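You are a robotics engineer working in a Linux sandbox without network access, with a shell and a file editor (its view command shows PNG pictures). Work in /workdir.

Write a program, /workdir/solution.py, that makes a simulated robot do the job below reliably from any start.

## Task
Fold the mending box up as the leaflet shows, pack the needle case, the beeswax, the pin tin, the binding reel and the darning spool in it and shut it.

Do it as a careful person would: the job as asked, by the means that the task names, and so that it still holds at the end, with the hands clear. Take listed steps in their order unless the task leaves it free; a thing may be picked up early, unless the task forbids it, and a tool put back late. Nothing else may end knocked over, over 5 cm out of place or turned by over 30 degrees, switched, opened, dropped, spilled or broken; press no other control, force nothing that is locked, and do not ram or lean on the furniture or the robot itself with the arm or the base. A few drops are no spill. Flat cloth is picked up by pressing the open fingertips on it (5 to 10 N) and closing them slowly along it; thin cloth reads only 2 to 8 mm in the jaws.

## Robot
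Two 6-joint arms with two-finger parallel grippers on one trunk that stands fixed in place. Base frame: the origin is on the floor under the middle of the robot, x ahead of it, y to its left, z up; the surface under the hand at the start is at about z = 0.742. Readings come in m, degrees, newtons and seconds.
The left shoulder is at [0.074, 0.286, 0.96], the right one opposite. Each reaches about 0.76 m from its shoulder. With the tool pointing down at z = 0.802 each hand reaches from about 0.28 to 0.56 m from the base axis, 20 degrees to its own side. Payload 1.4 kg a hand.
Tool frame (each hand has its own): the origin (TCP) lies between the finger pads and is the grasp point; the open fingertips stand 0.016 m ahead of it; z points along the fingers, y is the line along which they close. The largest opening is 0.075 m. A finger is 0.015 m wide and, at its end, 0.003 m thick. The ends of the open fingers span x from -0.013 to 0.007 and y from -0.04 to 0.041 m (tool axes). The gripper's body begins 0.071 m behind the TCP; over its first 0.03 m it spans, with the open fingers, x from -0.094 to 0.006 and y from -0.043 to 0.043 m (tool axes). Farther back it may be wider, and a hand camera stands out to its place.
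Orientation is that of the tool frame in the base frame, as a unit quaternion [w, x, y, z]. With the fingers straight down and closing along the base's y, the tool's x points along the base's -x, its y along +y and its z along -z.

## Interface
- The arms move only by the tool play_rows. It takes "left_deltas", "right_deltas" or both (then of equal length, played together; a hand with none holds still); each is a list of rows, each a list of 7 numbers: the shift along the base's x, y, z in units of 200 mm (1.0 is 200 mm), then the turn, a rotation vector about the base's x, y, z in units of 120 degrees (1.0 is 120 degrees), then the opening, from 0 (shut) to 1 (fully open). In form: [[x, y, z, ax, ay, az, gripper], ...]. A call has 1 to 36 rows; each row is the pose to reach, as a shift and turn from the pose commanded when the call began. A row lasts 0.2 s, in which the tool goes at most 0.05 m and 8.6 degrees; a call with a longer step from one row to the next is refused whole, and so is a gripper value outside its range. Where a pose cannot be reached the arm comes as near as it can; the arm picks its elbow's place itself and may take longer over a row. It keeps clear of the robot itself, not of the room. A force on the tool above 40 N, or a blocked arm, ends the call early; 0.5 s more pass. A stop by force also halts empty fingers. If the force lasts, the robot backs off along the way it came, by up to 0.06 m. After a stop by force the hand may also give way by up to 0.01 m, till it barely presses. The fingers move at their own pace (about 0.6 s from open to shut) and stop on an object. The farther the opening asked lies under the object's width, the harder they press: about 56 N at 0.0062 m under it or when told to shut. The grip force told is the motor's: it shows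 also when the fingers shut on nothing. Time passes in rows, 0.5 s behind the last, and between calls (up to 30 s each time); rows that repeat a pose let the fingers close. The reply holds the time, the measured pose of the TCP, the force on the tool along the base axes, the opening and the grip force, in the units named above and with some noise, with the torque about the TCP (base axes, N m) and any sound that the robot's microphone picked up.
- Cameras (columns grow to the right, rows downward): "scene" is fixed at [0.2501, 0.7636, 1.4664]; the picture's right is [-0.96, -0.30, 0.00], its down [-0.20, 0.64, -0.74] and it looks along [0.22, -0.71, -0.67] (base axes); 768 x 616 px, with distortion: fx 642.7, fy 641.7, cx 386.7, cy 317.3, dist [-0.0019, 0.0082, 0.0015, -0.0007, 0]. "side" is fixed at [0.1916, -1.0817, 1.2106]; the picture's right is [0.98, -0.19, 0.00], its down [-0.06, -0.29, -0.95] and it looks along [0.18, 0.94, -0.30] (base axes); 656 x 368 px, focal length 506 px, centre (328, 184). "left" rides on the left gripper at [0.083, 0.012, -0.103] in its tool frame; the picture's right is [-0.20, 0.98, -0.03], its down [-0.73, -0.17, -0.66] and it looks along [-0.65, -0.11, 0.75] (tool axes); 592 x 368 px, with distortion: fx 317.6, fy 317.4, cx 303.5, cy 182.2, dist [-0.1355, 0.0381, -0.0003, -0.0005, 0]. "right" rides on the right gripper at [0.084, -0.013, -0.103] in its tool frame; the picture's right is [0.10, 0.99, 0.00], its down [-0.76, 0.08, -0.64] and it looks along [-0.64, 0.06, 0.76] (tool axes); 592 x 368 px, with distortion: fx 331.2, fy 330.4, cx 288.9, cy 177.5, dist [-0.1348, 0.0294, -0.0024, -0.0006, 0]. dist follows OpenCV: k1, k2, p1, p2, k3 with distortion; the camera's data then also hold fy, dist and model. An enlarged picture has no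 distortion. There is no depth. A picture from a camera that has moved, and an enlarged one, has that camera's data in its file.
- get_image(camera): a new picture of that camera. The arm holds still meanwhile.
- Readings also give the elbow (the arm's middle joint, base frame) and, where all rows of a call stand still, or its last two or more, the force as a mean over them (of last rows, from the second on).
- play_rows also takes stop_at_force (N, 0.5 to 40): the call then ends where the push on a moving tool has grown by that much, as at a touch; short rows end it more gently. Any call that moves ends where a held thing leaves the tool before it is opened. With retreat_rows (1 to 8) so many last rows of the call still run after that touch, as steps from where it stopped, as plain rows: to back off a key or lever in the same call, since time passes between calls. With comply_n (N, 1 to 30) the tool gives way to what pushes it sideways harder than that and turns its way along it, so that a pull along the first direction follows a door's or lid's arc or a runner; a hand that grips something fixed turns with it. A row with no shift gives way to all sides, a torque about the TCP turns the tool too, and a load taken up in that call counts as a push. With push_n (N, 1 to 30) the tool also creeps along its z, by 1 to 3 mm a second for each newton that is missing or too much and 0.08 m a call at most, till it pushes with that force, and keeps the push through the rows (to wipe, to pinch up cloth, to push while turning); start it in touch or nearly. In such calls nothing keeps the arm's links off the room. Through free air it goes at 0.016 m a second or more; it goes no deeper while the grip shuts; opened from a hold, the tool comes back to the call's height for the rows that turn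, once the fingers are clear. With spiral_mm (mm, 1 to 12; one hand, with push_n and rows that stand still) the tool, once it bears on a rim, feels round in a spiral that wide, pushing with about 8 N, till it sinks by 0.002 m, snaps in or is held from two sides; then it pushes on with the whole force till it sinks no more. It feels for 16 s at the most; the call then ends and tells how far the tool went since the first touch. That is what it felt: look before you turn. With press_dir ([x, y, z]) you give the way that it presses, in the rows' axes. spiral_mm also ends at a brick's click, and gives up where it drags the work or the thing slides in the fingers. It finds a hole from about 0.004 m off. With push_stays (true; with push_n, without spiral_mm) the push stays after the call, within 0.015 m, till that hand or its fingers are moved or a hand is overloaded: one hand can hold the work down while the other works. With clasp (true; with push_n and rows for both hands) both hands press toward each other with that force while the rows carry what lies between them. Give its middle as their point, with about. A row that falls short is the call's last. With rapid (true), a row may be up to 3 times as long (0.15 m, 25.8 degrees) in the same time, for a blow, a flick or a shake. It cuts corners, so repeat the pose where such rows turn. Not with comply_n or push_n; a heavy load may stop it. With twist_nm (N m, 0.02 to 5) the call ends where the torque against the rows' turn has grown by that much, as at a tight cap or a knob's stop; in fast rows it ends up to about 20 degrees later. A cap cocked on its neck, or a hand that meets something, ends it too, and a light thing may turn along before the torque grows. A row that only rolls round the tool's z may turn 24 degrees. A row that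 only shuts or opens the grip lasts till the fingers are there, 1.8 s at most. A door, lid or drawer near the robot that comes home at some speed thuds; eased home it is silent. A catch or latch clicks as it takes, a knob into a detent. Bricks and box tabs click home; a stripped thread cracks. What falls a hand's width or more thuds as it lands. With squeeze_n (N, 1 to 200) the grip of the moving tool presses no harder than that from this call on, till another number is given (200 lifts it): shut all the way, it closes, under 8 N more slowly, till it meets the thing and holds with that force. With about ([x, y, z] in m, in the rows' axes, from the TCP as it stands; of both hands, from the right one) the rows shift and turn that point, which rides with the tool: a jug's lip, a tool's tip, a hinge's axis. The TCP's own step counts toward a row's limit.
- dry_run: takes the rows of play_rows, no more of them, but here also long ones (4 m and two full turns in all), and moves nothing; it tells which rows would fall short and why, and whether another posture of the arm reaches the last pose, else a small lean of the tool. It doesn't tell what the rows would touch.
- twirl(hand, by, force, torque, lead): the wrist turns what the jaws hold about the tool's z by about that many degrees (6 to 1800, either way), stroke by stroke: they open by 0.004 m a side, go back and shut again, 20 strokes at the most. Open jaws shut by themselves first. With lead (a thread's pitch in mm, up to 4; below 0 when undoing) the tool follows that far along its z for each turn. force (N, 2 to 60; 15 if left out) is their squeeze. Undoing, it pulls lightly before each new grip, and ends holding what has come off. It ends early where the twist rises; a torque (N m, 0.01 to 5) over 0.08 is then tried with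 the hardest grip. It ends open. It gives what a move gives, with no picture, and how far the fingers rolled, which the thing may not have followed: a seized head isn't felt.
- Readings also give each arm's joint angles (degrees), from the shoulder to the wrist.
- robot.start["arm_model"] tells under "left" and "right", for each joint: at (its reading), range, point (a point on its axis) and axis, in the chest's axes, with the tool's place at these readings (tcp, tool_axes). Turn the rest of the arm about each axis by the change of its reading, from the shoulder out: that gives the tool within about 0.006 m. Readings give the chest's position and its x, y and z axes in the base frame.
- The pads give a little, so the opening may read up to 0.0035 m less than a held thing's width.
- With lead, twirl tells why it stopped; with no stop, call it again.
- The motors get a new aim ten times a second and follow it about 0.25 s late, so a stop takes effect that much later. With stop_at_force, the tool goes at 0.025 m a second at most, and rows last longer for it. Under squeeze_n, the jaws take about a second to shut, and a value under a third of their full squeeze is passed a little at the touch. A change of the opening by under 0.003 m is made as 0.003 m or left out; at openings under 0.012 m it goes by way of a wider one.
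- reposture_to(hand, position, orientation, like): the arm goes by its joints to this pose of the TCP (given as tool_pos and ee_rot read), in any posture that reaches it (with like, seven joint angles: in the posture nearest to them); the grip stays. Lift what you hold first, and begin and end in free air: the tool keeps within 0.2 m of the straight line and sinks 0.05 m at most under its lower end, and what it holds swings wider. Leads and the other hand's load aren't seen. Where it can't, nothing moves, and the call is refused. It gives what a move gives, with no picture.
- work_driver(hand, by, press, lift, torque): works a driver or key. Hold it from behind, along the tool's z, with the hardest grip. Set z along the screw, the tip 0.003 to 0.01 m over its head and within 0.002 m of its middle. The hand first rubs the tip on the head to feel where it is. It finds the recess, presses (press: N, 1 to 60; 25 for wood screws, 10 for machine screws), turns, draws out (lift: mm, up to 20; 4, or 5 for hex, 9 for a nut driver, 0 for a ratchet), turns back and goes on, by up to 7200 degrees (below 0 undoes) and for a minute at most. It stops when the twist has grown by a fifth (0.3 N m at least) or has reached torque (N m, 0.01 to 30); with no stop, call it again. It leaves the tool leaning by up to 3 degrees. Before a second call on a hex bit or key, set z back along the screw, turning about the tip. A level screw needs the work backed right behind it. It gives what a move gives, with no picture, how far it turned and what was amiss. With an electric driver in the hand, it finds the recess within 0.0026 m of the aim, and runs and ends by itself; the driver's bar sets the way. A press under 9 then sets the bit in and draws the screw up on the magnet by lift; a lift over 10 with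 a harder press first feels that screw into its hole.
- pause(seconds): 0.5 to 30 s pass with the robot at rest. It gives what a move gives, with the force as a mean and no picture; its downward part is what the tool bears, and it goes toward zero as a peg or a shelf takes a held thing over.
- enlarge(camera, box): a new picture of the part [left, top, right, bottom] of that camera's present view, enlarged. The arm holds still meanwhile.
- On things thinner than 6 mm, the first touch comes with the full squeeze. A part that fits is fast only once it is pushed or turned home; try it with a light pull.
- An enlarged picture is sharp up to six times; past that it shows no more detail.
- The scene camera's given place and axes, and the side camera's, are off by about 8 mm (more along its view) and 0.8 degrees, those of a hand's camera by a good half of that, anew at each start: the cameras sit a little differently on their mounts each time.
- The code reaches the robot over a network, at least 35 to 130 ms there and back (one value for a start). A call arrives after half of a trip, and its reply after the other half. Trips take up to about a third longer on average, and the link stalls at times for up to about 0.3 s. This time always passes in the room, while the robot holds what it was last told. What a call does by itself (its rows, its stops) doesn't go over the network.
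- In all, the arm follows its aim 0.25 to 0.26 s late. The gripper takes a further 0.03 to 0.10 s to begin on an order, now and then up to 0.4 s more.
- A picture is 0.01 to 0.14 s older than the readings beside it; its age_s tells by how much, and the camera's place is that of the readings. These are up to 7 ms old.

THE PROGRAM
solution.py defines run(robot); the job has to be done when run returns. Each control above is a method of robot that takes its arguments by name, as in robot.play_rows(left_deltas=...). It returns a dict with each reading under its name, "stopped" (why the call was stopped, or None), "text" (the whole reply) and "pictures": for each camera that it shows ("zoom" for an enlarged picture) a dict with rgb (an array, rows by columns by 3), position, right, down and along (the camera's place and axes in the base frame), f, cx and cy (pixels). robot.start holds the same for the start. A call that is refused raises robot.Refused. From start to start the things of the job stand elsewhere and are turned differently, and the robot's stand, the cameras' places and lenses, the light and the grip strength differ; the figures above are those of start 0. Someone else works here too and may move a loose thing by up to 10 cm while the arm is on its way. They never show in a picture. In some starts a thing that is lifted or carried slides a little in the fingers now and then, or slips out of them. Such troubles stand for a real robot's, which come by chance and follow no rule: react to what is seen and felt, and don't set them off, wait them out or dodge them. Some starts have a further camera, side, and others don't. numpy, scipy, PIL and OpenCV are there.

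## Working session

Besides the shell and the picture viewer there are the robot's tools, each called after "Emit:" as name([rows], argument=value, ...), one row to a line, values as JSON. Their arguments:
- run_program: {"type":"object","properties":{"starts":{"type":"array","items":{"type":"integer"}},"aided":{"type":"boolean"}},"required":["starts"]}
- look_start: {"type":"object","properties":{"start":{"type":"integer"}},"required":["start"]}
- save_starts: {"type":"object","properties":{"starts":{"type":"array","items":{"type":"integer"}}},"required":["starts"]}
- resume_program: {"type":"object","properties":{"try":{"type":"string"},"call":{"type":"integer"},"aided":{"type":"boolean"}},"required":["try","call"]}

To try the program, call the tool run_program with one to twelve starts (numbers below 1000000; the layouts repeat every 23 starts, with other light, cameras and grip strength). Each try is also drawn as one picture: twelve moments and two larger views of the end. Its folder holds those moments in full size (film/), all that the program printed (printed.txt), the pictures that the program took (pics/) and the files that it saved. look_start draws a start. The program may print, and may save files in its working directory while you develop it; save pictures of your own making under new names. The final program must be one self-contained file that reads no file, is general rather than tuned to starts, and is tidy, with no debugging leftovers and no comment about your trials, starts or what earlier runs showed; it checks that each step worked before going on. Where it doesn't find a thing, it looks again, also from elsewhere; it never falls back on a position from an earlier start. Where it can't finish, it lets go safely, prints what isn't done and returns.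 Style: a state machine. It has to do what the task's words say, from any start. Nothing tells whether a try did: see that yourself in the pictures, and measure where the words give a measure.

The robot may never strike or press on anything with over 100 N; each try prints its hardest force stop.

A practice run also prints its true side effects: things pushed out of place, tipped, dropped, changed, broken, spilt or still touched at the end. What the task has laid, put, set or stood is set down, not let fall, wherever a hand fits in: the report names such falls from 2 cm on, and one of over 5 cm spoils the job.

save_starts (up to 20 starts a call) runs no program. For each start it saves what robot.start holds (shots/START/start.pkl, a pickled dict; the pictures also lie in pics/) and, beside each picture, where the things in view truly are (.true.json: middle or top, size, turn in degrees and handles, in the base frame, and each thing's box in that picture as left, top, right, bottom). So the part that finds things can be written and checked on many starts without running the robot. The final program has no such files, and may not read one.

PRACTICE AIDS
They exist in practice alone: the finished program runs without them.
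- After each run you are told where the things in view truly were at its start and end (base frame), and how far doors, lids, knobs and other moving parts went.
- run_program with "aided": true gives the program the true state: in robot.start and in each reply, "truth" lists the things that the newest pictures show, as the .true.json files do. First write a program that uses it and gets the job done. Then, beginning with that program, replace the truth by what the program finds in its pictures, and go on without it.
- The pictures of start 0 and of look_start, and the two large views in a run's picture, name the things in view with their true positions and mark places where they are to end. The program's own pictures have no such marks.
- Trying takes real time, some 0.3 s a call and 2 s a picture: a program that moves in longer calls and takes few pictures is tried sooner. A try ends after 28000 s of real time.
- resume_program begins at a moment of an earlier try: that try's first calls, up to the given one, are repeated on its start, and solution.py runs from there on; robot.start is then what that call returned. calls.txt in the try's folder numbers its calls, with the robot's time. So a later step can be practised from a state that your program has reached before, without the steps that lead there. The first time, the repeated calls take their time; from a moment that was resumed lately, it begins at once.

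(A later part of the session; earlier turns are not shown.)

```bash
cd /workdir; ls; wc -l src/*.py
```

```text
__pycache__
_t.py
ba.py
build.sh
data.py
dev.py
dry.py
dryall.sh
ed.py
feas.py
feas2.py
final.sh
flat.py
kfit.py
kfit2.py
kfit3.py
kp.py
last.sh
lg.sh
lint.py
mk.sh
mock.py
mont.py
old
pic.py
pics
plot.py
py.sh
rect.py
runs
shots
solution.py
src
src_057
src_059
src_060
start0
t1.py
t10.py
t11.py
t12.py
t13.py
t14.py
t15.py
t16.py
t17.py
t18.py
t19.py
t2.py
t3.py
t4.py
t5.py
t6.py
t7.py
t8.py
t9.py
top.py
tr.py
why.py
   295 src/arm.py
   110 src/base.py
   125 src/bench.py
   148 src/carton.py
    93 src/debug.py
    25 src/e.py
   302 src/hands.py
   219 src/job.py
     1 src/k.py
    19 src/p.py
   177 src/plan.py
     3 src/r.py
   186 src/things.py
   252 src/track.py
    48 src/vision.py
   243 src/watch.py
   362 src/ways.py
    11 src/x.py
  2619 total
```

```bash
cd /workdir; cat src/plan.py
```

```text
class Repertoire:
    """All the ways of one step, as arrays, with what each leaves between the hand and the carton."""

    def __init__(self, box, step):
        made = [(option, *step.script(box, **option)) for option in step.options]
        made = [m for m in made if m[2] < 1]
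        self.box, self.step, self.options, self.cost = box, step, [m[0] for m in made], np.array([m[2] for m in made])
        self.ways = [m[1] for m in made]
        self.T, self.gap, self.push = (np.array([[getattr(s, field) for s in way] for way in self.ways]) for field in ('T', 'gap', 'push'))
        self.known = {}

    def hand_ease(self, arm, k):
        """1 or more where the hand has ample room beside the carton and over the table; 0 where it has none."""
        if (arm, k) not in self.known:
            B = arm.hand_balls(self.T[k], self.gap[k])
            gaps = panel_gaps(np.array([s.box.stack for s in self.ways[k]]), B)
            gaps[:, :FINGERS] += np.array([[name in s.touch for name in NAMES] for s in self.ways[k]])[:, None]
            gaps = np.minimum(gaps.min(2), B[..., 2] - B[..., 3] - self.box.T[2, 3] + (np.arange(B.shape[1]) < PADS) * 0.008)
            self.known[arm, k] = min(gaps[:, :PADS].min() / 0.003, gaps[:, PADS:].min() / 0.012)
        return self.known[arm, k]

    def raised(self, k):
        """Where the carton's edges swing up high in one of the ways."""
        if k not in self.known:
            P = np.array([s.box.outline()[::5] for s in self.ways[k]])
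            self.known[k] = P[P[..., 2] > np.maximum(P[0, :, 2] + 0.01, self.box.T[2, 3] + 0.05)]
        return self.known[k]


PLACES = np.moveaxis(np.mgrid[0.22:0.55:0.02, 0:0.45:0.02, -217.5:76:7.5], 0, -1)
Plan = namedtuple('Plan', 'merit arm step option pin swept')


class Planner(Watcher):
    """Chooses an arm and a way for a step, and a place where the other hand can hold the carton down meanwhile."""

    setbacks = 0

    def offers(self, stock, M, arm, least):
        """The ways that an arm can take with the carton moved by M, the likeliest first. Setbacks shuffle them, so that tries differ."""
        reached = arm.reach(M @ stock.T)
        leaned = reached + arm.lean(reached, stock.push @ M[:3, :3].T)
        eases = np.minimum(np.minimum(arm.spare(reached), arm.spare(leaned)).min(1) / (10 * DEG), 1)
        if stock.step.script is not picking:  # Without a look from the hand, a stretched arm is not exact enough.
            eases = np.minimum(eases, np.maximum(4 * arm.amends(reached)[1].min(1) - 3, 0.28))
        eases -= (eases - 0.25) * min(0.2 * self.setbacks, 0.7) * np.random.default_rng((self.setbacks, len(arm.side))).random(len(eases))
        smooth = np.abs(np.diff(reached, axis=1)).max((1, 2)) < 70 * DEG
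        for k in sorted(np.where((eases > 0.25) & smooth)[0], key=lambda k: stock.cost[k] - eases[k]):
            bound, ease, Q, sent = eases[k] - stock.cost[k], eases[k], reached[k], leaned[k]
            if bound < least:
                return
            ease = min(ease, stock.hand_ease(arm, k), 1)
            if ease > max(0.25, least + stock.cost[k]):
                B = np.array([arm.balls(q, stock.gap[k]) for q in (Q, sent)])
                links, P = B[0, :, :LINKS], apply(M, stock.raised(k))
                low = min(panel_gaps(M @ np.array([s.box.stack for s in stock.ways[k]]), links).min(),
                          (links[..., 2] - links[..., 3]).min() - self.table)
                swing = np.minimum(P[:, 0] - 0.14, lookup(self.ground.tall, P)).min(initial=1)
                ease = min(ease, min(self.room(arm, B[0]).min() - 0.01, self.own_room(arm, B[1]).min() - 0.01, low, swing) / 0.02)
                if ease > max(0.25, least + stock.cost[k]):
                    yield bound, ease, k, np.concatenate(B)

    def pins(self, arm, box, force, spots):
        """Postures in which shut fingertips can press the carton down, the room they have, and their balls."""
        rows = np.array(list(itertools.product(range(len(spots)), (0, 20, 35, 50), (-35, 0, 35), (-100, -50, 0, 50, 100))))
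        P = apply(box.T, np.c_[spots, np.full(len(spots), 1.5)] * MM)[rows[:, 0]]
        yaw = np.arctan2(*(P - arm.base)[:, 1::-1].T)
        T = arm.chain(np.c_[-arm.mirror * yaw, 0 * yaw, 0 * yaw, (rows[:, 1:] * (-1, 1, 1) + (180, 90, 0)) * DEG])[0]
        T[:, :3, 3] = P - T[:, :3, :3] @ TIP - UP * ((blade(np.eye(4), 0) - TIP) @ T[:, 2, :3].T).min(0)[:, None]
        Q, above = arm.reach(T), arm.reach(pose(p=0.04 * UP) @ T)
        sent = Q + arm.lean(Q, -force * UP)
        ease = np.min([arm.spare(q) / (10 * DEG) for q in (Q, sent, above)] + [2.4 - 1.7 * np.abs((sent - Q) / MOST_LEAN).max(1)], 0)
        T, Q, sent, ease = (a[ease > 0.25] for a in (T, Q, sent, ease))
        B = np.stack([arm.balls(Q, 0.0), arm.balls(sent, 0.0)], 1)
        if len(B):
            gaps = panel_gaps(box.stack, B[:, 0])
            gaps[:, LINKS:LINKS + PADS, 0] = 1
            room = np.minimum(self.room(arm, B[:, 0]), self.own_room(arm, B[:, 1]))
            inside = lookup(self.ground.edge, T[:, :3, 3])
            ease = np.min([ease, (np.minimum(room, inside - 0.01) - 0.01) / 0.02, gaps.min((1, 2)) / 0.016 - 0.15,
                           1.3 * -T[:, 2, 2] - 0.2], 0)
        best = np.argsort(-ease)[:(ease > 0.25).sum()]
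        return T[best], ease[best], B[best]

    def plan(self, stock, M=np.eye(4), least=-1.0, enough=9.0, arms=None, avoid=None):
        """The best plan, or None. Its merit is over `least`; the search ends at one that has `enough`."""
        best = None
        for arm in (arms or self.arms) if stock.ways else ():
            pins = None
            for bound, ease, k, B in itertools.islice(self.offers(stock, M, arm, least), 8 if stock.step.pin else None):
                if best and best.merit >= min(bound, enough):
                    break
                pin, swept = None, bulk(B[::2]).reshape(-1, 4)
                if avoid is not None:
                    ease = min(ease, (ball_gap(swept, avoid) - 0.008) / 0.025)
                if stock.step.pin:
                    pins = T, pin_ease, P = pins or self.pins(self.other(arm), stock.box.placed(M @ stock.box.T), *stock.step.pin)
                    between = ball_gap(bulk(P).reshape(len(P), -1, 4), swept) if len(T) else -np.ones(1)
                    if between.max() < -0.06:
                        break
                    likely = np.argsort(-np.minimum(pin_ease, between / 0.03))[:4]
                    both = np.minimum(pin_ease[likely], (ball_gap(P[likely], B.reshape(-1, 4)).min(1) - 0.012) / 0.025)
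                    ease, pin = min(ease, both.max()), T[likely[both.argmax()]]
                if ease > 0.25 and ease - stock.cost[k] > least:
                    least = ease - stock.cost[k]
                    best = Plan(least, arm, stock.step, stock.options[k], pin, swept)
        return best

    def duet(self, lead, seconds, *terms):
        """Plans for one arm to take the lead, and the other one the rest while it keeps clear of the first; or None."""
        firsts = filter(None, (self.plan(lead, *terms, arms=[arm]) for arm in self.arms))
        return best_team([first] + [self.plan(stock, *terms, arms=[self.other(first.arm)], avoid=first.swept) for stock in seconds]
                         for first in firsts)

    def elbow_room(self, places):
        """For each place, how far the carton would be from what stands about, and its tray from the table's edge."""
        def spread(local):
            x, y = level_axes(places[..., 2] * DEG)
            return places[..., None, :] * (1, 1, 0) + local[:, :1] * x[..., None, :] + local[:, 1:2] * y[..., None, :]

        local = apply(inv(self.box.T), self.box.outline()[::5])
        P, loose = spread(local), [np.linalg.norm(CELLS - item.T[:2, 3], axis=2) - 0.03 for item in self.loose_items()]
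        tiers = np.minimum.accumulate([self.ground.tall - 0.01, np.min([self.ground.tall] + loose, 0), self.ground.board])
        about = np.select([local[:, 2] > 0.055, local[:, 2] > 0.02], [lookup(tier, P) for tier in tiers[:2]], lookup(tiers[2], P))
        room = np.minimum(about, P[..., 0] - np.where(local[:, 2] > 0.03, 0.14, 0.08)).min(-1)
        return np.minimum(room, lookup(self.ground.edge, spread(np.array(mirrored((0.07, -0.1), (0.07, 0.1))))).min(-1) + 0.02)

    def better_place(self, team_at, turning):
        """A route for the carton to a place where the work is easy; after setbacks tighter places count too.

        `team_at(M, least, enough)` gives the plans for the carton moved by M.
        """
        here = vec(*self.box.T[:2, 3], wrap(heading(self.box.T) + 1.2) / DEG - 1.2 / DEG)
        node = start = np.unravel_index(np.linalg.norm((PLACES - here) / (0.02, 0.02, 7.5), axis=3).argmin(), PLACES.shape[:3])
        places = PLACES + (here - PLACES[start]) * (0, 0, 1)
        room = np.where(turning | (np.arange(places.shape[2]) == start[2]), self.elbow_room(places), -1)
        toll = np.maximum(0.025 - room, 0) ** 2 * 8000
        effort, hop = np.full(room.shape, 1e6), np.linalg.norm(np.mgrid[-1:2, -1:2, -1:2], axis=0)
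        effort[start] = 0
        for _ in range(70):
            effort = np.minimum(effort, ndimage.grey_erosion(effort, structure=-hop, mode='nearest') + toll)
        stride, needed = 1 + (turning and not self.setbacks), max(0.018 - 0.007 * self.setbacks, 0)
        best, likely = -0.8, np.argwhere((room > needed) & (np.indices(room.shape)[:2] % stride == 0).all(0))
        for k in sorted(map(tuple, likely), key=lambda k: effort[k]):
            least, merit = max(best + 0.015 * effort[k] + 0.05, -0.1), 0.7
            for turn in (0, -4, 4):
                team = least < merit and team_at(self.place(places[k] + (0, 0, turn)) @ inv(self.box.T), least, merit)
                merit = min(merit, worth(team))
            if merit > least:
                best, node = merit - 0.015 * effort[k], k
        log('place', places[node], best, effort[node], room[node])  #D
        route = []
        while node != start:
            route.append(places[node])
            around = [tuple(np.clip(np.add(node, d), 0, np.subtract(room.shape, 1))) for d in itertools.product((-1, 0, 1), repeat=3)]
            node = min((k for k in around if k != node), key=lambda k: effort[k] + math.dist(k, node))
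        route = np.array([here] + route[::-1])
        route[1:-1] = (route[:-2] + route[1:-1] + route[2:]) / 3
        return [self.place(p) for p in route[:0:-2][::-1]]

    def place(self, where):
        return pose(rot(UP * where[2] * DEG), (*where[:2], self.table + THICK / 2))


def worth(team):
    return min(plan.merit for plan in team) if team and all(team) else -9


def best_team(teams):
    return max((team for team in teams if worth(team) > -9), key=worth, default=None)


def bulk(B):
    """The few balls that make up most of an arm."""
    return B[..., np.r_[5:LINKS, LINKS + PADS:B.shape[-2]:4, LINKS, -7, -6], :]
```

```bash
cd /workdir; cat src/hands.py; tail -30 runs/067_start284/log.txt | cut -c1-220; ls runs/067_start284; tail -5 runs/067_start284/calls.txt
```

```text
# ---------------------------------------------------------------------------------------------
# Carrying out the steps
# ---------------------------------------------------------------------------------------------

# worked: the creases that it bends. dwell: seconds to hold the bend. pin: the other hand's force, and where it may press.
Step = namedtuple('Step', 'script options worked dwell pin', defaults=((), 0, None))
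FLIPS = (1, -1)
WIDTHS = dict(grip=(1, 13), press=(1, 28), nip=(24, 43))
FLOOR = list(itertools.product((-60, 0, 60), (-45, 0, 45)))
SLOTS = [(0, 2), (-46, -27), (46, -27), (-46, 31), (46, 31)]
SPARE_SLOTS = [(0, -27), (0, 31), (-46, 2), (46, 2)]


def carry_step(panels, route, twists=(0,), **more):
    return Step(carrying, choices(panel=panels, along=(-40, 0, 40), twist=twists, skew=(-45, -20, 0, 20, 45),
                                  flip=FLIPS, route=[route]), **more)


class Hands(Planner):
    def __init__(self, robot):
        super().__init__(robot)
        self.worked = ()

    def way(self, plan):
        return plan.step.script(self.box, **plan.option)[0]

    def arrange(self, team_at):
        """The plans that `team_at` gives, after sliding the carton to where it gives good ones if need be."""
        for moves in range(7):
            team = team_at(np.eye(4), -1, 9)
            if worth(team) > (0.3 if moves == 0 else 0.15 - 0.15 * moves):
                return team
            plan = self.slide_plan(team_at, True) or not self.box.locked and self.slide_plan(team_at, False)
            if not plan:
                break
            self.perform(plan)
        if plan:
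            raise Stuck('the box does not get to where the hands can work on it')
        if not team:
            raise Cramped('there is no room for the hands')
        return team

    def slide_plan(self, team_at, turning):
        """A plan for sliding the carton as far toward a better place as one hold allows, or None. It takes a grip to turn it."""
        def steps(route):
            if turning:
                return carry_step(walls, route), Step(towing, choices(ear=ears, tilt=(0, -20, 20), flip=FLIPS, route=[route]))
            return Step(dragging, choices(spot=FLOOR[::2], tilt=(10, 35), bearing=range(0, 360, 90),
                                          roll=range(0, 360, 90), route=[route])),

        box = self.box
        walls = [side for side in SIDES if box[side] > 30] + ['front'] * box.locked
        ears = [ear for ear in EARS if 18 < box[ear] < 50 and box[PANELS[ear]['parent']] < 6]
        route = self.better_place(team_at, turning) if walls or ears or not turning else []
        for least, length in itertools.product((0.3, -0.3), range(len(route), 0, -1)):
            for step in steps(route[:length]):
                plan = self.plan(Repertoire(box, step), least=least)
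                if plan:
                    return plan

    def work(self, steps):
        """Do whichever of these steps comes easiest."""
        def team_at(*terms):
            if self.box not in stocks:
                stocks[self.box] = [Repertoire(self.box, step) for step in steps]
            return best_team([self.plan(stock, *terms)] for stock in stocks[self.box])

        stocks = {}
        plan, = self.arrange(team_at)
        self.perform(plan)
        return plan

    def approach(self, plan):
        """Bring the hand to its first station, and give its way for the carton as it is seen from there."""
        log('==', plan.step.script.__name__, plan.arm.side, *['%s=%s' % kv for kv in plan.option.items() if kv[0] not in ('route', 'item', 'others')], plan.merit)  #D
        first = self.way(plan)[0]
        self.travel(plan.arm, plan.arm.reach(first.T), first.gap)
        self.glance(plan.arm)
        return self.way(plan)

    def go(self, arm, way, *phases, speed=0.06, **options):
        self.follow({arm: [(s.T, s.gap, s.push) for s in way if s.phase in phases]}, speed, **options)

    def bear(self, arm, stations, leeway=0.018):
        """Push through the stations, with as much force as it takes to keep up with them."""
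        extra = 0
        for s in stations:
            usual, way = np.linalg.norm(s.push), unit(s.push)
            for _ in range(4):
                force = usual + np.clip(extra, -usual, 5)
                self.move(arm, shifted(s.T, GIVE * force * way), gap=s.gap, push=force * way, speed=0.04)
                lag = apply(arm.aim, TIP) - arm.tip
                extra = force - usual + 230 * lag @ way
                if lag @ way < 3 * MM or force == usual + 5:
                    break
            trace(self, arm, s)  #D
            if lag @ way > leeway or lag @ way > 3 * MM and np.linalg.norm(lag) > 0.018:
                raise Stuck('the card is jammed')

    def lock(self, arm, stations):
        """Work the pinched double wall shut over the floor, then drag it down until its tabs click. The other hand holds against it."""
        def strain(s):
            counter = pinning - 0.3 * s.push * (1, 1, 0)
            self.follow({arm: [(shifted(s.T, GIVE * s.push), s.gap, s.push)], other: [(other.aim, 0.0, counter)]})
            self.take(self.robot.pause(seconds=0.8))

        other = self.other(arm)
        pinning = other.push
        for down in (2, -10, 12, -10, 12, 0):
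            strain(stations[0]._replace(gap=0.0, push=self.box.along(0, -15, -down)))
            if arm.width < 0.011:
                break
        if not 0.006 < arm.width < 0.011:
            raise Stuck('the double wall does not close')
        for s in stations:
            if self.clicks < 2:
                strain(s)
                trace(self, arm, s)  #D
        strain(stations[0]._replace(push=np.zeros(3)))

    def perform(self, plan):
        """Carry out a plan for one hand, and see what has come of it."""
        arm, other, step = plan.arm, self.other(plan.arm), plan.step
        if not step.pin:
            self.park(other, clear_of=[plan.swept])
        else:
            self.park(arm, clear_of=[other.balls(other.reach(plan.pin), 0.0)])
            self.travel(other, other.reach(shifted(plan.pin, 0.04 * UP)), 0.0)
            self.move(other, shifted(plan.pin, 0.004 * UP), speed=0.05)
            self.move(other, push=-step.pin[0] * UP)
        way, self.worked = self.approach(plan), step.worked
        try:
            for phase in dict.fromkeys(s.phase for s in way[1:]):
                part = [s for s in way if s.phase == phase]
                if phase in ('bend', 'raise', 'roll') and part[0].push.any():
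                    self.bear(arm, part)
                elif phase == 'nip':
                    self.move(arm, gap=0.0, squeeze_n=6)
                    self.take(self.robot.pause(seconds=1))
                elif phase == 'tow':
                    self.move(arm, *[s.T for s in part], speed=0.06)
                elif phase == 'lock':
                    self.lock(arm, part)
                else:
                    self.go(arm, way, phase, speed=0.03 if phase in ('meet', 'grip', 'press') else 0.06,
                            squeeze_n=6 if step.script is towing and phase != 'leave' else 200)
                    if phase in ('grip', 'bend', 'lift', 'press'): trace(self, arm, part[-1])  #D
                if phase == 'near':
                    self.settle(arm)
                if phase == 'drag':
                    unloaded = arm.bias
                    self.settle(arm, within=3 * MM, free={arm: np.eye(3)[:2]})
                    arm.bias = unloaded
                if phase in WIDTHS and not WIDTHS[phase][0] < arm.width / MM < WIDTHS[phase][1]:
                    raise Stuck('the fingers missed the card')
                if phase in ('bend', 'carry') and step.dwell:
                    self.take(self.robot.pause(seconds=step.dwell))
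        finally:
            reached = min(reversed(part), key=lambda s: np.dot(apart(s.T, arm.T), (1, 0.1))).box
            self.adopt(reached if step.script in (carrying, towing, dragging) else reached.placed(self.box.T))
        if step.pin:
            self.park(arm)
            self.move(other)
            self.move(other, shifted(other.aim, 0.04 * UP))
        self.survey(*step.worked)

    def let_go(self):
        """Put back whatever is held, and take both hands away from the work; one that pins the carton goes last."""
        if self.source and self.source[0].width > 0.012:
            arm, way = self.source
            self.travel(arm, arm.reach(way[0].T))
            self.move(arm, way[2].T)
        self.source = None
        for arm in sorted(self.arms, key=lambda arm: (arm.width < MM, -arm.push[2])):
            if self.clearances(arm, arm.q[None], arm.width).min() < 0.03:
                play = 0.04 if 'inner' in self.worked else 0.016  # A wall that is half rolled follows the opening fingers.
                gap = min(arm.width + play, OPEN) if arm.width > MM else 0.0
                with suppress(Stuck):
                    self.play({arm: [(arm.q, gap, np.zeros(3))]}, 0.05, squeeze_n=200)
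                ways = [np.clip(arm.reach(shifted(backed(arm.T, back), (ahead, 0, up))), arm.low, arm.high)
                        for back, ahead, up in ((0.055, 0, 0), (0.035, 0, 0.025), (0, 0, 0.055), (0, 0.03, 0.055))]
                room = [np.minimum(self.clearances(arm, np.linspace(arm.q, q, 8), gap), 0.01).sum() for q in ways]
                self.play({arm: [(ways[np.argmax(room)], gap, np.zeros(3))]}, 0.07)
            self.park(arm)

    def transfer(self, name, looks=3):
        """Take an item from wherever it is and set it down in the carton. Where the hand finds it elsewhere, it plans again."""
        def team_at(*terms):
            if self.box not in stocks:
                stocks[self.box] = []
                for tilt, yaws in itertools.product((0, 15, -15, 30, -30, 42, -42),
                                                    [range(0, 360, 15)] if item.round else [(0, 180), (90, 270)]):
                    pick = Repertoire(self.box, Step(picking, choices(item=[item], yaw=yaws, tilt=[tilt], play=(18, 10),
                                                                      others=[others()])))
                    picks = list(filter(None, (self.plan(pick, arms=[arm]) for arm in self.arms)))
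                    options = choices(item=[item], yaw=yaws[:1], tilt=[tilt], slot=slots, turn=range(0, 360, 30), others=[others()])
                    stocks[self.box] += itertools.product(picks, [Repertoire(self.box, Step(stowing, options))] if picks else [])
            return best_team([pick, self.plan(stock, *terms, arms=[pick.arm])] for pick, stock in stocks[self.box] if pick.merit > terms[1])

        def others():
            return [other for other in self.items.values() if other.name != name]

        item, stocks, slots = self.items[name], {}, SLOTS + SPARE_SLOTS * (self.setbacks > 1)
        self.mind(but=name)
        pick, stow = self.arrange(team_at)
        arm, way = pick.arm, self.way(pick)
        log('== pack', name, arm.side, *['%s=%s' % kv for p in (pick, stow) for kv in p.option.items() if kv[0] not in ('item', 'others')], pick.merit, stow.merit)  #D
        self.park(self.other(arm), clear_of=[pick.swept, stow.swept])
        self.travel(arm, arm.reach(way[0].T), way[0].gap)
        shot = self.hand_shot(arm)
        unseen = self.spot_items([name], [shot]) and self.spot_items([name], self.views_of(item.T[None, :3, 3], 0.11))
        self.mind(but=name)
        seen = self.items[name]
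        turn = wrap(2 * (heading(seen.T) - heading(item.T))) / 2
        elsewhere = apart(seen.T, item.T)[0] > 0.012 or abs(turn) > 15 * DEG and not item.round
        if elsewhere and looks > 1:
            return self.transfer(name, looks - 1)
        if elsewhere or unseen and shot.covers(item.balls[:, :3], shot.T).mean() > 0.9:
            raise Stuck('the %s has been moved' % name)
        seen = seen.placed(pose(rot(UP * turn * (not item.round)) @ item.T[:3, :3], (*seen.T[:2, 3], item.T[2, 3])))
        way = picking(self.box, **{**pick.option, 'item': seen})[0]
        self.go(arm, way, 'near')
        self.settle(arm)
        self.go(arm, way, 'meet', speed=0.04)
        self.settle(arm, within=1.5 * MM)
        self.move(arm, gap=0.0, squeeze_n=14)
        self.take(self.robot.pause(seconds=1))
        log('  grip', arm.width / MM, seen.size / MM)  #D
        if arm.width < 0.012:
            raise Stuck('the fingers missed the %s' % name)
        self.source = arm, way
        self.go(arm, way, 'lift')
        self.travel(arm, arm.reach(self.way(stow)[0].T), margin=0.02)
        self.glance()
        over, near, down, _ = self.way(stow)
        self.move(arm, over.T, near.T, speed=0.06)
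        self.settle(arm)
        self.move(arm, shifted(down.T, -3 * MM * UP), speed=0.03)
        if arm.width < 0.012:
            raise Stuck('the %s has slipped out' % name)
        self.source = None
        self.move(arm, gap=arm.width + 9 * MM, speed=0.01)
        self.items[name] = item.placed(self.box.T @ pose(rot(UP * stow.option['turn'] * DEG), vec(*stow.option['slot'], 1.5) * MM))
        self.move(arm, over.T, speed=0.06, squeeze_n=200)
        self.mind()

    def lower_lid(self, push, hold):
        """One hand steadies the tray while the other brings the lid over until its wings are between the walls."""
        self.park(push.arm, clear_of=[hold.swept])
        steady = self.approach(hold)
        self.go(hold.arm, steady, 'near')
        self.settle(hold.arm)
        self.go(hold.arm, steady, 'meet', 'hold', speed=0.03)
        way = self.approach(push)
        self.go(push.arm, way, 'near')
        self.settle(push.arm)
        self.bear(push.arm, [s for s in way if s.phase == 'raise'])
        try:
            self.bear(push.arm, [s for s in way if s.phase == 'lower'], 6 * MM)
            self.box = self.box.bent(back=90, lid=58)
        except Stuck:  # A wing that lands on a wall stops the lid, which is then eased open again.
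            self.go(push.arm, way[::-1], 'raise', 'near')
            self.box = self.box.bent(back=48, lid=16)
            raise
        finally:
            self.go(hold.arm, steady, 'leave', speed=0.03)

    def tuck_flap(self, push, tuck):
        """The second hand takes over the lid, and tucks the flap in while the first stands behind the carton."""
        one, two = push.arm, tuck.arm
        result = find_carton(self.box, self.views_of(self.box.outline(), 0.02) + [self.hand_shot(two)], 0.016, 6, ['lid'])
        check_box(self, result, [], self.box, 'lowered', [])  #D
        if share(result.found)[0] > 50 and share(result.found)[1] > 0.5:
            self.adopt(self.box.placed(result.box.T))
        two.bias = np.zeros(3)
        way, behind = self.approach(tuck), self.way(push)
        self.go(two, way, 'near')
        self.settle(two)
        self.go(two, way, 'hold', speed=0.03)
        self.go(one, behind, 'round')
        self.settle(one)
        brace, = (s.T for s in behind if s.phase == 'brace')
        self.move(one, brace, speed=0.03)
        back, unloaded = self.box.along(0, 1), (one.bias, two.bias)
        for s in way:
            if s.phase == 'free':
                one.bias, two.bias = unloaded
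            if s.phase in ('tuck', 'free', 'shut', 'press'):
                counter = -back * max(s.push @ back, 0)
                self.follow({two: [(shifted(s.T, GIVE * s.push), s.gap, s.push)],
                             one: [(shifted(brace, GIVE * counter), 0.0, counter)]}, 0.03)
                if s.phase == 'tuck':
                    self.settle(one, two, within=1.5 * MM, free={one: [back], two: [back, UP]})
                trace(self, two, s)  #D
                if s.phase == 'shut' and (apply(two.aim, TIP) - two.tip) @ UP > 6 * MM:
                    raise Stuck('the lid has got away')
        self.take(self.robot.pause(seconds=8))
        self.go(one, behind, 'leave')
        self.go(two, way, 'ease', 'leave')
        self.box = self.box.bent(back=88, lid=93, flap=86)
[3 6s] blank scene 444 1.0
[5 6s] register scene 448 1.0
[7 6s] register side 453 1.0
[32 57s] cal left 11 [0.87 0.63 0.44 0.63 1.05 0.55 0.7  0.87 0.69 0.74 0.67] [ 0.18  1.89 -0.04 -1.72 -0.49  0.66  0.1  -1.69] [-4.69 -4.51  3.77] [ 0.01 -0.03 -0.05] [ 0.6   5.03 -3.44]
[59 104s] cal right 11 [1.07 0.55 0.55 0.92 1.47 0.56 0.55 0.6  0.66 0.62 1.65] [-0.46  1.29 -0.79 -3.19 -0.85 -4.31 -0.03 -0.75] [-7.86 -6.81  2.35] [ 0.36 -0.68 -0.53] [ -1.2   -0.82 -10.47]
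[72 125s] items 5
[72 125s] SAVED raise_side
[75 174s] == ear_lift left ear=rearL flip=-1 misses=0 1.0
[79 179s]   glance 787 1.00 ERR 0.4mm 0.0 
[87 189s]     . lift err [ 1.99  4.9  -2.24] F 3.5 w 29.2 rearL=61/68
[94 203s]   survey (0.400 0.126 -64) rearL=28 907 1.00 ERR 1.0mm 0.0 
[94 203s] == side_fold left ear=rearL twist=24 skew=10 flip=-1 angle=85 backward=0 0.92
[98 210s]   glance 857 0.98 ERR 1.3mm 0.0 
[105 218s]     . grip err [3.28 0.09 9.26] F 0.0 w 2.6 sideL=17/-0
[107 221s]     . bend err [ 3.63 -7.33 10.33] F 0.0 w 2.0 rearL=39/28 sideL=78/85
[113 230s]   survey (0.422 0.119 -55) sideL=38 rearL=28 881 0.98 ERR 0.3mm 0.5 
[113 230s] place [  0.34   0.12 -24.99] 0.61 5.92 0.02
calls.txt
ck_raise_side.pkl
film
film.png
ground.pkl
ground.png
log.txt
look_0079.pkl
look_0094.pkl
look_0098.pkl
look_0113.pkl
pics
printed.txt
solution.py
109 224.3 s play_rows
110 226.0 s play_rows
111 229.5 s play_rows
112 229.7 s enlarge
113 229.8 s enlarge
```

```bash
cd /workdir; cat src/job.py
```

```text
# ---------------------------------------------------------------------------------------------
# The job, as a state machine. After every action the next state is read from what was seen.
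# ---------------------------------------------------------------------------------------------

POSTURES = [dict(tilt=tilt, bearing=bearing, roll=roll, follow=follow) for tilt, step in ((0, 360), (20, 60), (40, 45))
            for bearing in range(0, 360, step) for roll in range(0, 360, 45) for follow in (0, 0.7)]
State = namedtuple('State', 'task due action tries')


class Job(Hands):
    def __init__(self, robot):
        super().__init__(robot)
        self.ready, self.upset = False, False
        self.squared, self.packed, self.bends, self.tries = set(), set(), {}, Counter()

    def states(self):
        """The states in the leaflet's order: the task, whether it is still due, its action, and how often that may run."""
        def open_tray(due):
            return lambda: not self.box.locked and due()

        return [State('clear the hands', lambda: self.upset, self.recover, 30),
                State('find the box', lambda: not self.ready, self.prepare, 3),
                State('raise the side walls', open_tray(self.low_sides), self.raise_side, 16),
                State('fold in the ears', self.open_ears, self.fold_ear, 14),
                State('raise the front wall', open_tray(lambda: self.under(14, ['front'])), lambda: self.rock('front', [65], 0), 5),
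                State('square the side walls', open_tray(lambda: set(SIDES) - self.squared), self.square_side, 14),
                State('lock the front wall', lambda: not self.box.locked, self.roll_front, 6),
                State('press the tabs home', lambda: self.clicks < 2 and self.tries['press the tabs home'] < 4, self.seat_tabs, 4),
                State('raise the back wall', lambda: self.under(22, ['back']), self.raise_back, 5),
                State('fold the wings and the flap', lambda: self.open_wings() or self.box['flap'] < 42, self.fold_edge, 18),
                State('pack the items', lambda: len(self.packed) < len(KINDS), self.pack, 20),
                State('spread the side walls', lambda: self.tries['spread the side walls'] < 4 and self.tight_sides(), self.spread_side, 4),
                State('shut the lid', lambda: not self.box.shut, self.shut, 6)]

    def run(self):
        """Go from state to state till nothing is due, or a state has had its tries or runs into the same trouble again and again."""
        troubles = Counter()
        while state := next((state for state in self.states() if state.due()), None):
            if self.tries[state.task] == state.tries or max(troubles.values(), default=0) > 6:
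                break
            if self.ready and not self.tries[state.task]: save(self, state.task.split()[0] + '_' + state.task.split()[2])  #D
            self.tries[state.task] += 1
            try:
                state.action()
                self.setbacks *= state.action == self.recover
            except Exception as trouble:
                log('STUCK', state.task, trouble if isinstance(trouble, Stuck) else __import__('traceback').format_exc()); save(self, 'stuck%d' % SPY.n)  #D
                troubles[state.task, str(trouble)] += 1
                self.upset, self.setbacks = True, self.setbacks + 1
        with suppress(Stuck, self.robot.Refused):
            self.let_go()
        final(self)  #D
        if state:
            print('Not done: %s.' % ', '.join(state.task for state in self.states()[1:] if state.due()))
            print(*('Trouble in trying to %s: %s.' % pair for pair in troubles), sep='\n')
        else:
            print('The box is folded, packed and shut.')

    def under(self, angle, creases):
        return [name for name in creases if self.box[name] < angle]

    def low_sides(self):
        """The side walls that are yet to be raised; one that has just sprung back a little too far gets one more go."""
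        return [side for side in SIDES if len(self.under(50, ears_of(side))) == 2
                and self.box[side] < (83 if side in self.worked and self.tries[side] < 3 else 70)]

    def open_ears(self):
        """The ears that are neither folded in nor held by the wall behind them."""
        return [ear for ear in self.under(80, EARS)
                if self.under(40, ['front' if ear.startswith('ear') else 'back']) and ear in self.box.loose]

    def open_wings(self):
        """The wings that are not yet square to the lid; after many goes a little less has to do."""
        return self.under(82 if self.tries['fold the wings and the flap'] < 11 else 72, WINGS)

    def tight_sides(self):
        """The side walls that lean in so far that a wing might land on them."""
        return [side for side, wing in zip(SIDES, WINGS)
                if self.box[side] > np.interp(self.box[wing], (84, 90), (89.6, 91)) and not self.box.shut]

    def overbend(self, crease, usual, wanted):
        """How far to bend a crease: farther than last time, if it then sprang back a little too far."""
        short, most = wanted - self.box[crease], usual + max(20 - 7 * self.setbacks, 0)
        return np.clip(self.bends.get(crease, 0) + min(short, 10), usual, most) if short < 22 else usual

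    def bend(self, steps):
        before, plan = self.box, self.work(steps)
        crease = plan.step.worked[0]
        self.bends[crease] = plan.option.get('angle', 0)
        self.tries[crease] += 1
        if self.box[crease] < min(before[crease] + 5, 60):
            raise Stuck('the crease %s has not bent' % crease)

    def recover(self):
        self.let_go()
        if self.ready:
            self.survey(*self.worked)
        self.upset = False

    def prepare(self):
        self.find_blank()
        self.map_ground([self.fixed_shot(min(self.fixed))])
        shots = [shot for arm in self.arms for shot in self.calibrate(arm)]
        for y in (0.35, 0.1, -0.1):
            shots += self.view_from(vec(0.42, y, self.table), 0.42)
        self.park(*self.arms)
        self.refind_blank()
        self.map_ground(shots + [self.fixed_shot(min(self.fixed))])
        self.seek_items(KINDS)
        self.ground.mark_board(self.items.values())
        show_ground(self, shots)  #D
        self.ready = True

    def raise_side(self):
        """A flat side wall gives no hold; so one of its ears is lifted first, and the wall swung up by that in two goes."""
        steps = []
        for side in self.low_sides():
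            ears = ears_of(side)
            if self.box[side] < 25 and len(self.under(18, ears)) == 2:
                near = [(x, y) for x, y in FLOOR if x * hand_of(side) >= 0 or self.setbacks > 2]  # The blank pivots on a far pin.
                steps += [Step(ear_lift, choices(ear=[ear], flip=FLIPS, misses=[self.tries[ear]]), [ear], pin=(20, near)) for ear in ears]
            else:
                ear = max(ears, key=self.box.angles.get)
                angle, backward, dwell = (85, 0, 0) if self.box[side] < 25 else (152, 12, 10)
                options = choices(ear=[ear], twist=(0, 12, 24, 36), skew=range(-50, 71, 15), flip=FLIPS, angle=[angle], backward=[backward])
                steps.append(Step(side_fold, options, [side, ear], dwell))
        self.bend(steps)

    def fold_ear(self):
        self.bend([Step(ear_fold, [dict(posture, ear=ear, angle=self.overbend(ear, 153, 89)) for posture in POSTURES],
                        [ear], 8, (12, FLOOR))
                   for ear in self.open_ears()])
        self.squared.clear()

    def rock(self, crease, angles, dwell):
        options = choices(crease=[crease], side=SIDES, along=(40, 28), skew=(0, 10, 20, 30, 38, 42, 46), flip=FLIPS, angle=angles)
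        self.bend([Step(rocking, options, [crease], dwell)])

    def raise_back(self):
        self.rock('back', (90, 84, 78), 10)

    def square_side(self):
        steps = [carry_step([side], [], [95 - self.box[side]], worked=[side], dwell=5) for side in SIDES if side not in self.squared]
        self.squared.update(self.work(steps).step.worked)

    def roll_front(self):
        """The narrow top cannot be told from the inner wall by sight, but it is always the first to bend."""
        curl = self.box['top'] + self.box['inner']
        top = min(0.9 * curl, 56)
        self.box = self.box.bent(top=top, inner=curl - top)
        self.squared, self.clicks = set(), 0
        options = choices(x=(-30, 0, 30), skew=(-40, -20, 0, 20, 40), flip=FLIPS, tilt=(20, 30, 40))
        try:
            self.work([Step(rolling, options, ['front', 'inner'], pin=(25, list(itertools.product((-50, -25, 0, 25, 50), (10, 35)))))])
        except Cramped:
            self.raise_back()  # With its lid off the table the carton needs less room.

    def seat_tabs(self):
        x, force = [(0, 22), (50, 26), (-50, 26), (0, 30)][self.tries['press the tabs home'] - 1]
        self.work([Step(seating, choices(x=[x], force=[force], skew=(-20, 0, 20), roll=range(0, 360, 30)), ['front'])])

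    def fold_edge(self):
        """Wings take two goes, as the wrist cannot turn far enough for one. If a wall has pushed one out again, the first may do."""
        def step(panel, angle, dwell):
            sinks = [0] if self.packed else (0, 20, 40) if panel == 'flap' else (0, 25)
            return Step(edge_fold, choices(panel=[panel], along=(-40, 40), skew=range(-60, 61, 15), flip=FLIPS, twist=(0, 18, 35),
                                           sink=sinks, angle=[angle]), [panel], dwell)

        steps = [step('flap', self.overbend('flap', 108, 52), 0)] if self.box['flap'] < 42 else []
        for wing in self.open_wings():
            first = self.box[wing] < 30 or self.packed and self.bends.get(wing) == 150
            steps.append(step(wing, 100, 0) if first else step(wing, 150, 10 if self.tries[wing] < 2 else 25))
        self.bend(steps)

    def pack(self):
        """Pack the item that is hardest to reach; after the last one, see that all lie where the lid can shut over them."""
        self.worked, left = (), [name for name in KINDS if name not in self.packed]
        found = set(left) - set(self.seek_items(left))
        if not found:
            raise Stuck('the %s is nowhere to be seen' % left[0])
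        name = max(sorted(found), key=lambda name: min(np.linalg.norm(self.items[name].T[:3, 3] - arm.base) for arm in self.arms))
        try:
            self.transfer(name)
        except Cramped:
            if not stowed(self.box, self.items[name]):
                raise
        self.packed.add(name)
        if len(self.packed) == len(KINDS):
            unseen = self.spot_items(KINDS, self.view_from(self.box.at(0, 0), 0.26))
            if unseen:
                self.seek_items(unseen)
            self.packed = {name for name, item in self.items.items() if stowed(self.box, item)}
            self.survey()

    def spread_side(self):
        self.work([carry_step(self.tight_sides(), [])])

    def shut(self):
        def team_at(*terms):
            if self.box not in stocks:
                stocks[self.box] = [Repertoire(self.box, step) for step in steps]
            return self.duet(stocks[self.box][0], stocks[self.box][1:], *terms)

        stocks, skews = {}, range(-45, 46, 15)
        steps = [Step(lid_push, choices(x=(-30, 0, 30), tilt=(30, 40, 52), bearing=range(120, 241, 20), roll=(-30, 0, 30, 150, 180, 210))),
                 Step(steadying, choices(depth=(8, 10, 13), skew=skews, flip=FLIPS)),
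                 Step(tucking, choices(x=(-25, 0, 25), skew=skews, flip=FLIPS))]
        push, hold, tuck = self.arrange(team_at)
        self.worked = ('back', 'lid', 'flap')
        self.lower_lid(push, hold)
        self.tuck_flap(push, tuck)
        self.survey(*self.worked)


def run(robot):
    robot = spy(robot)  #D
    Job(robot).run()
```

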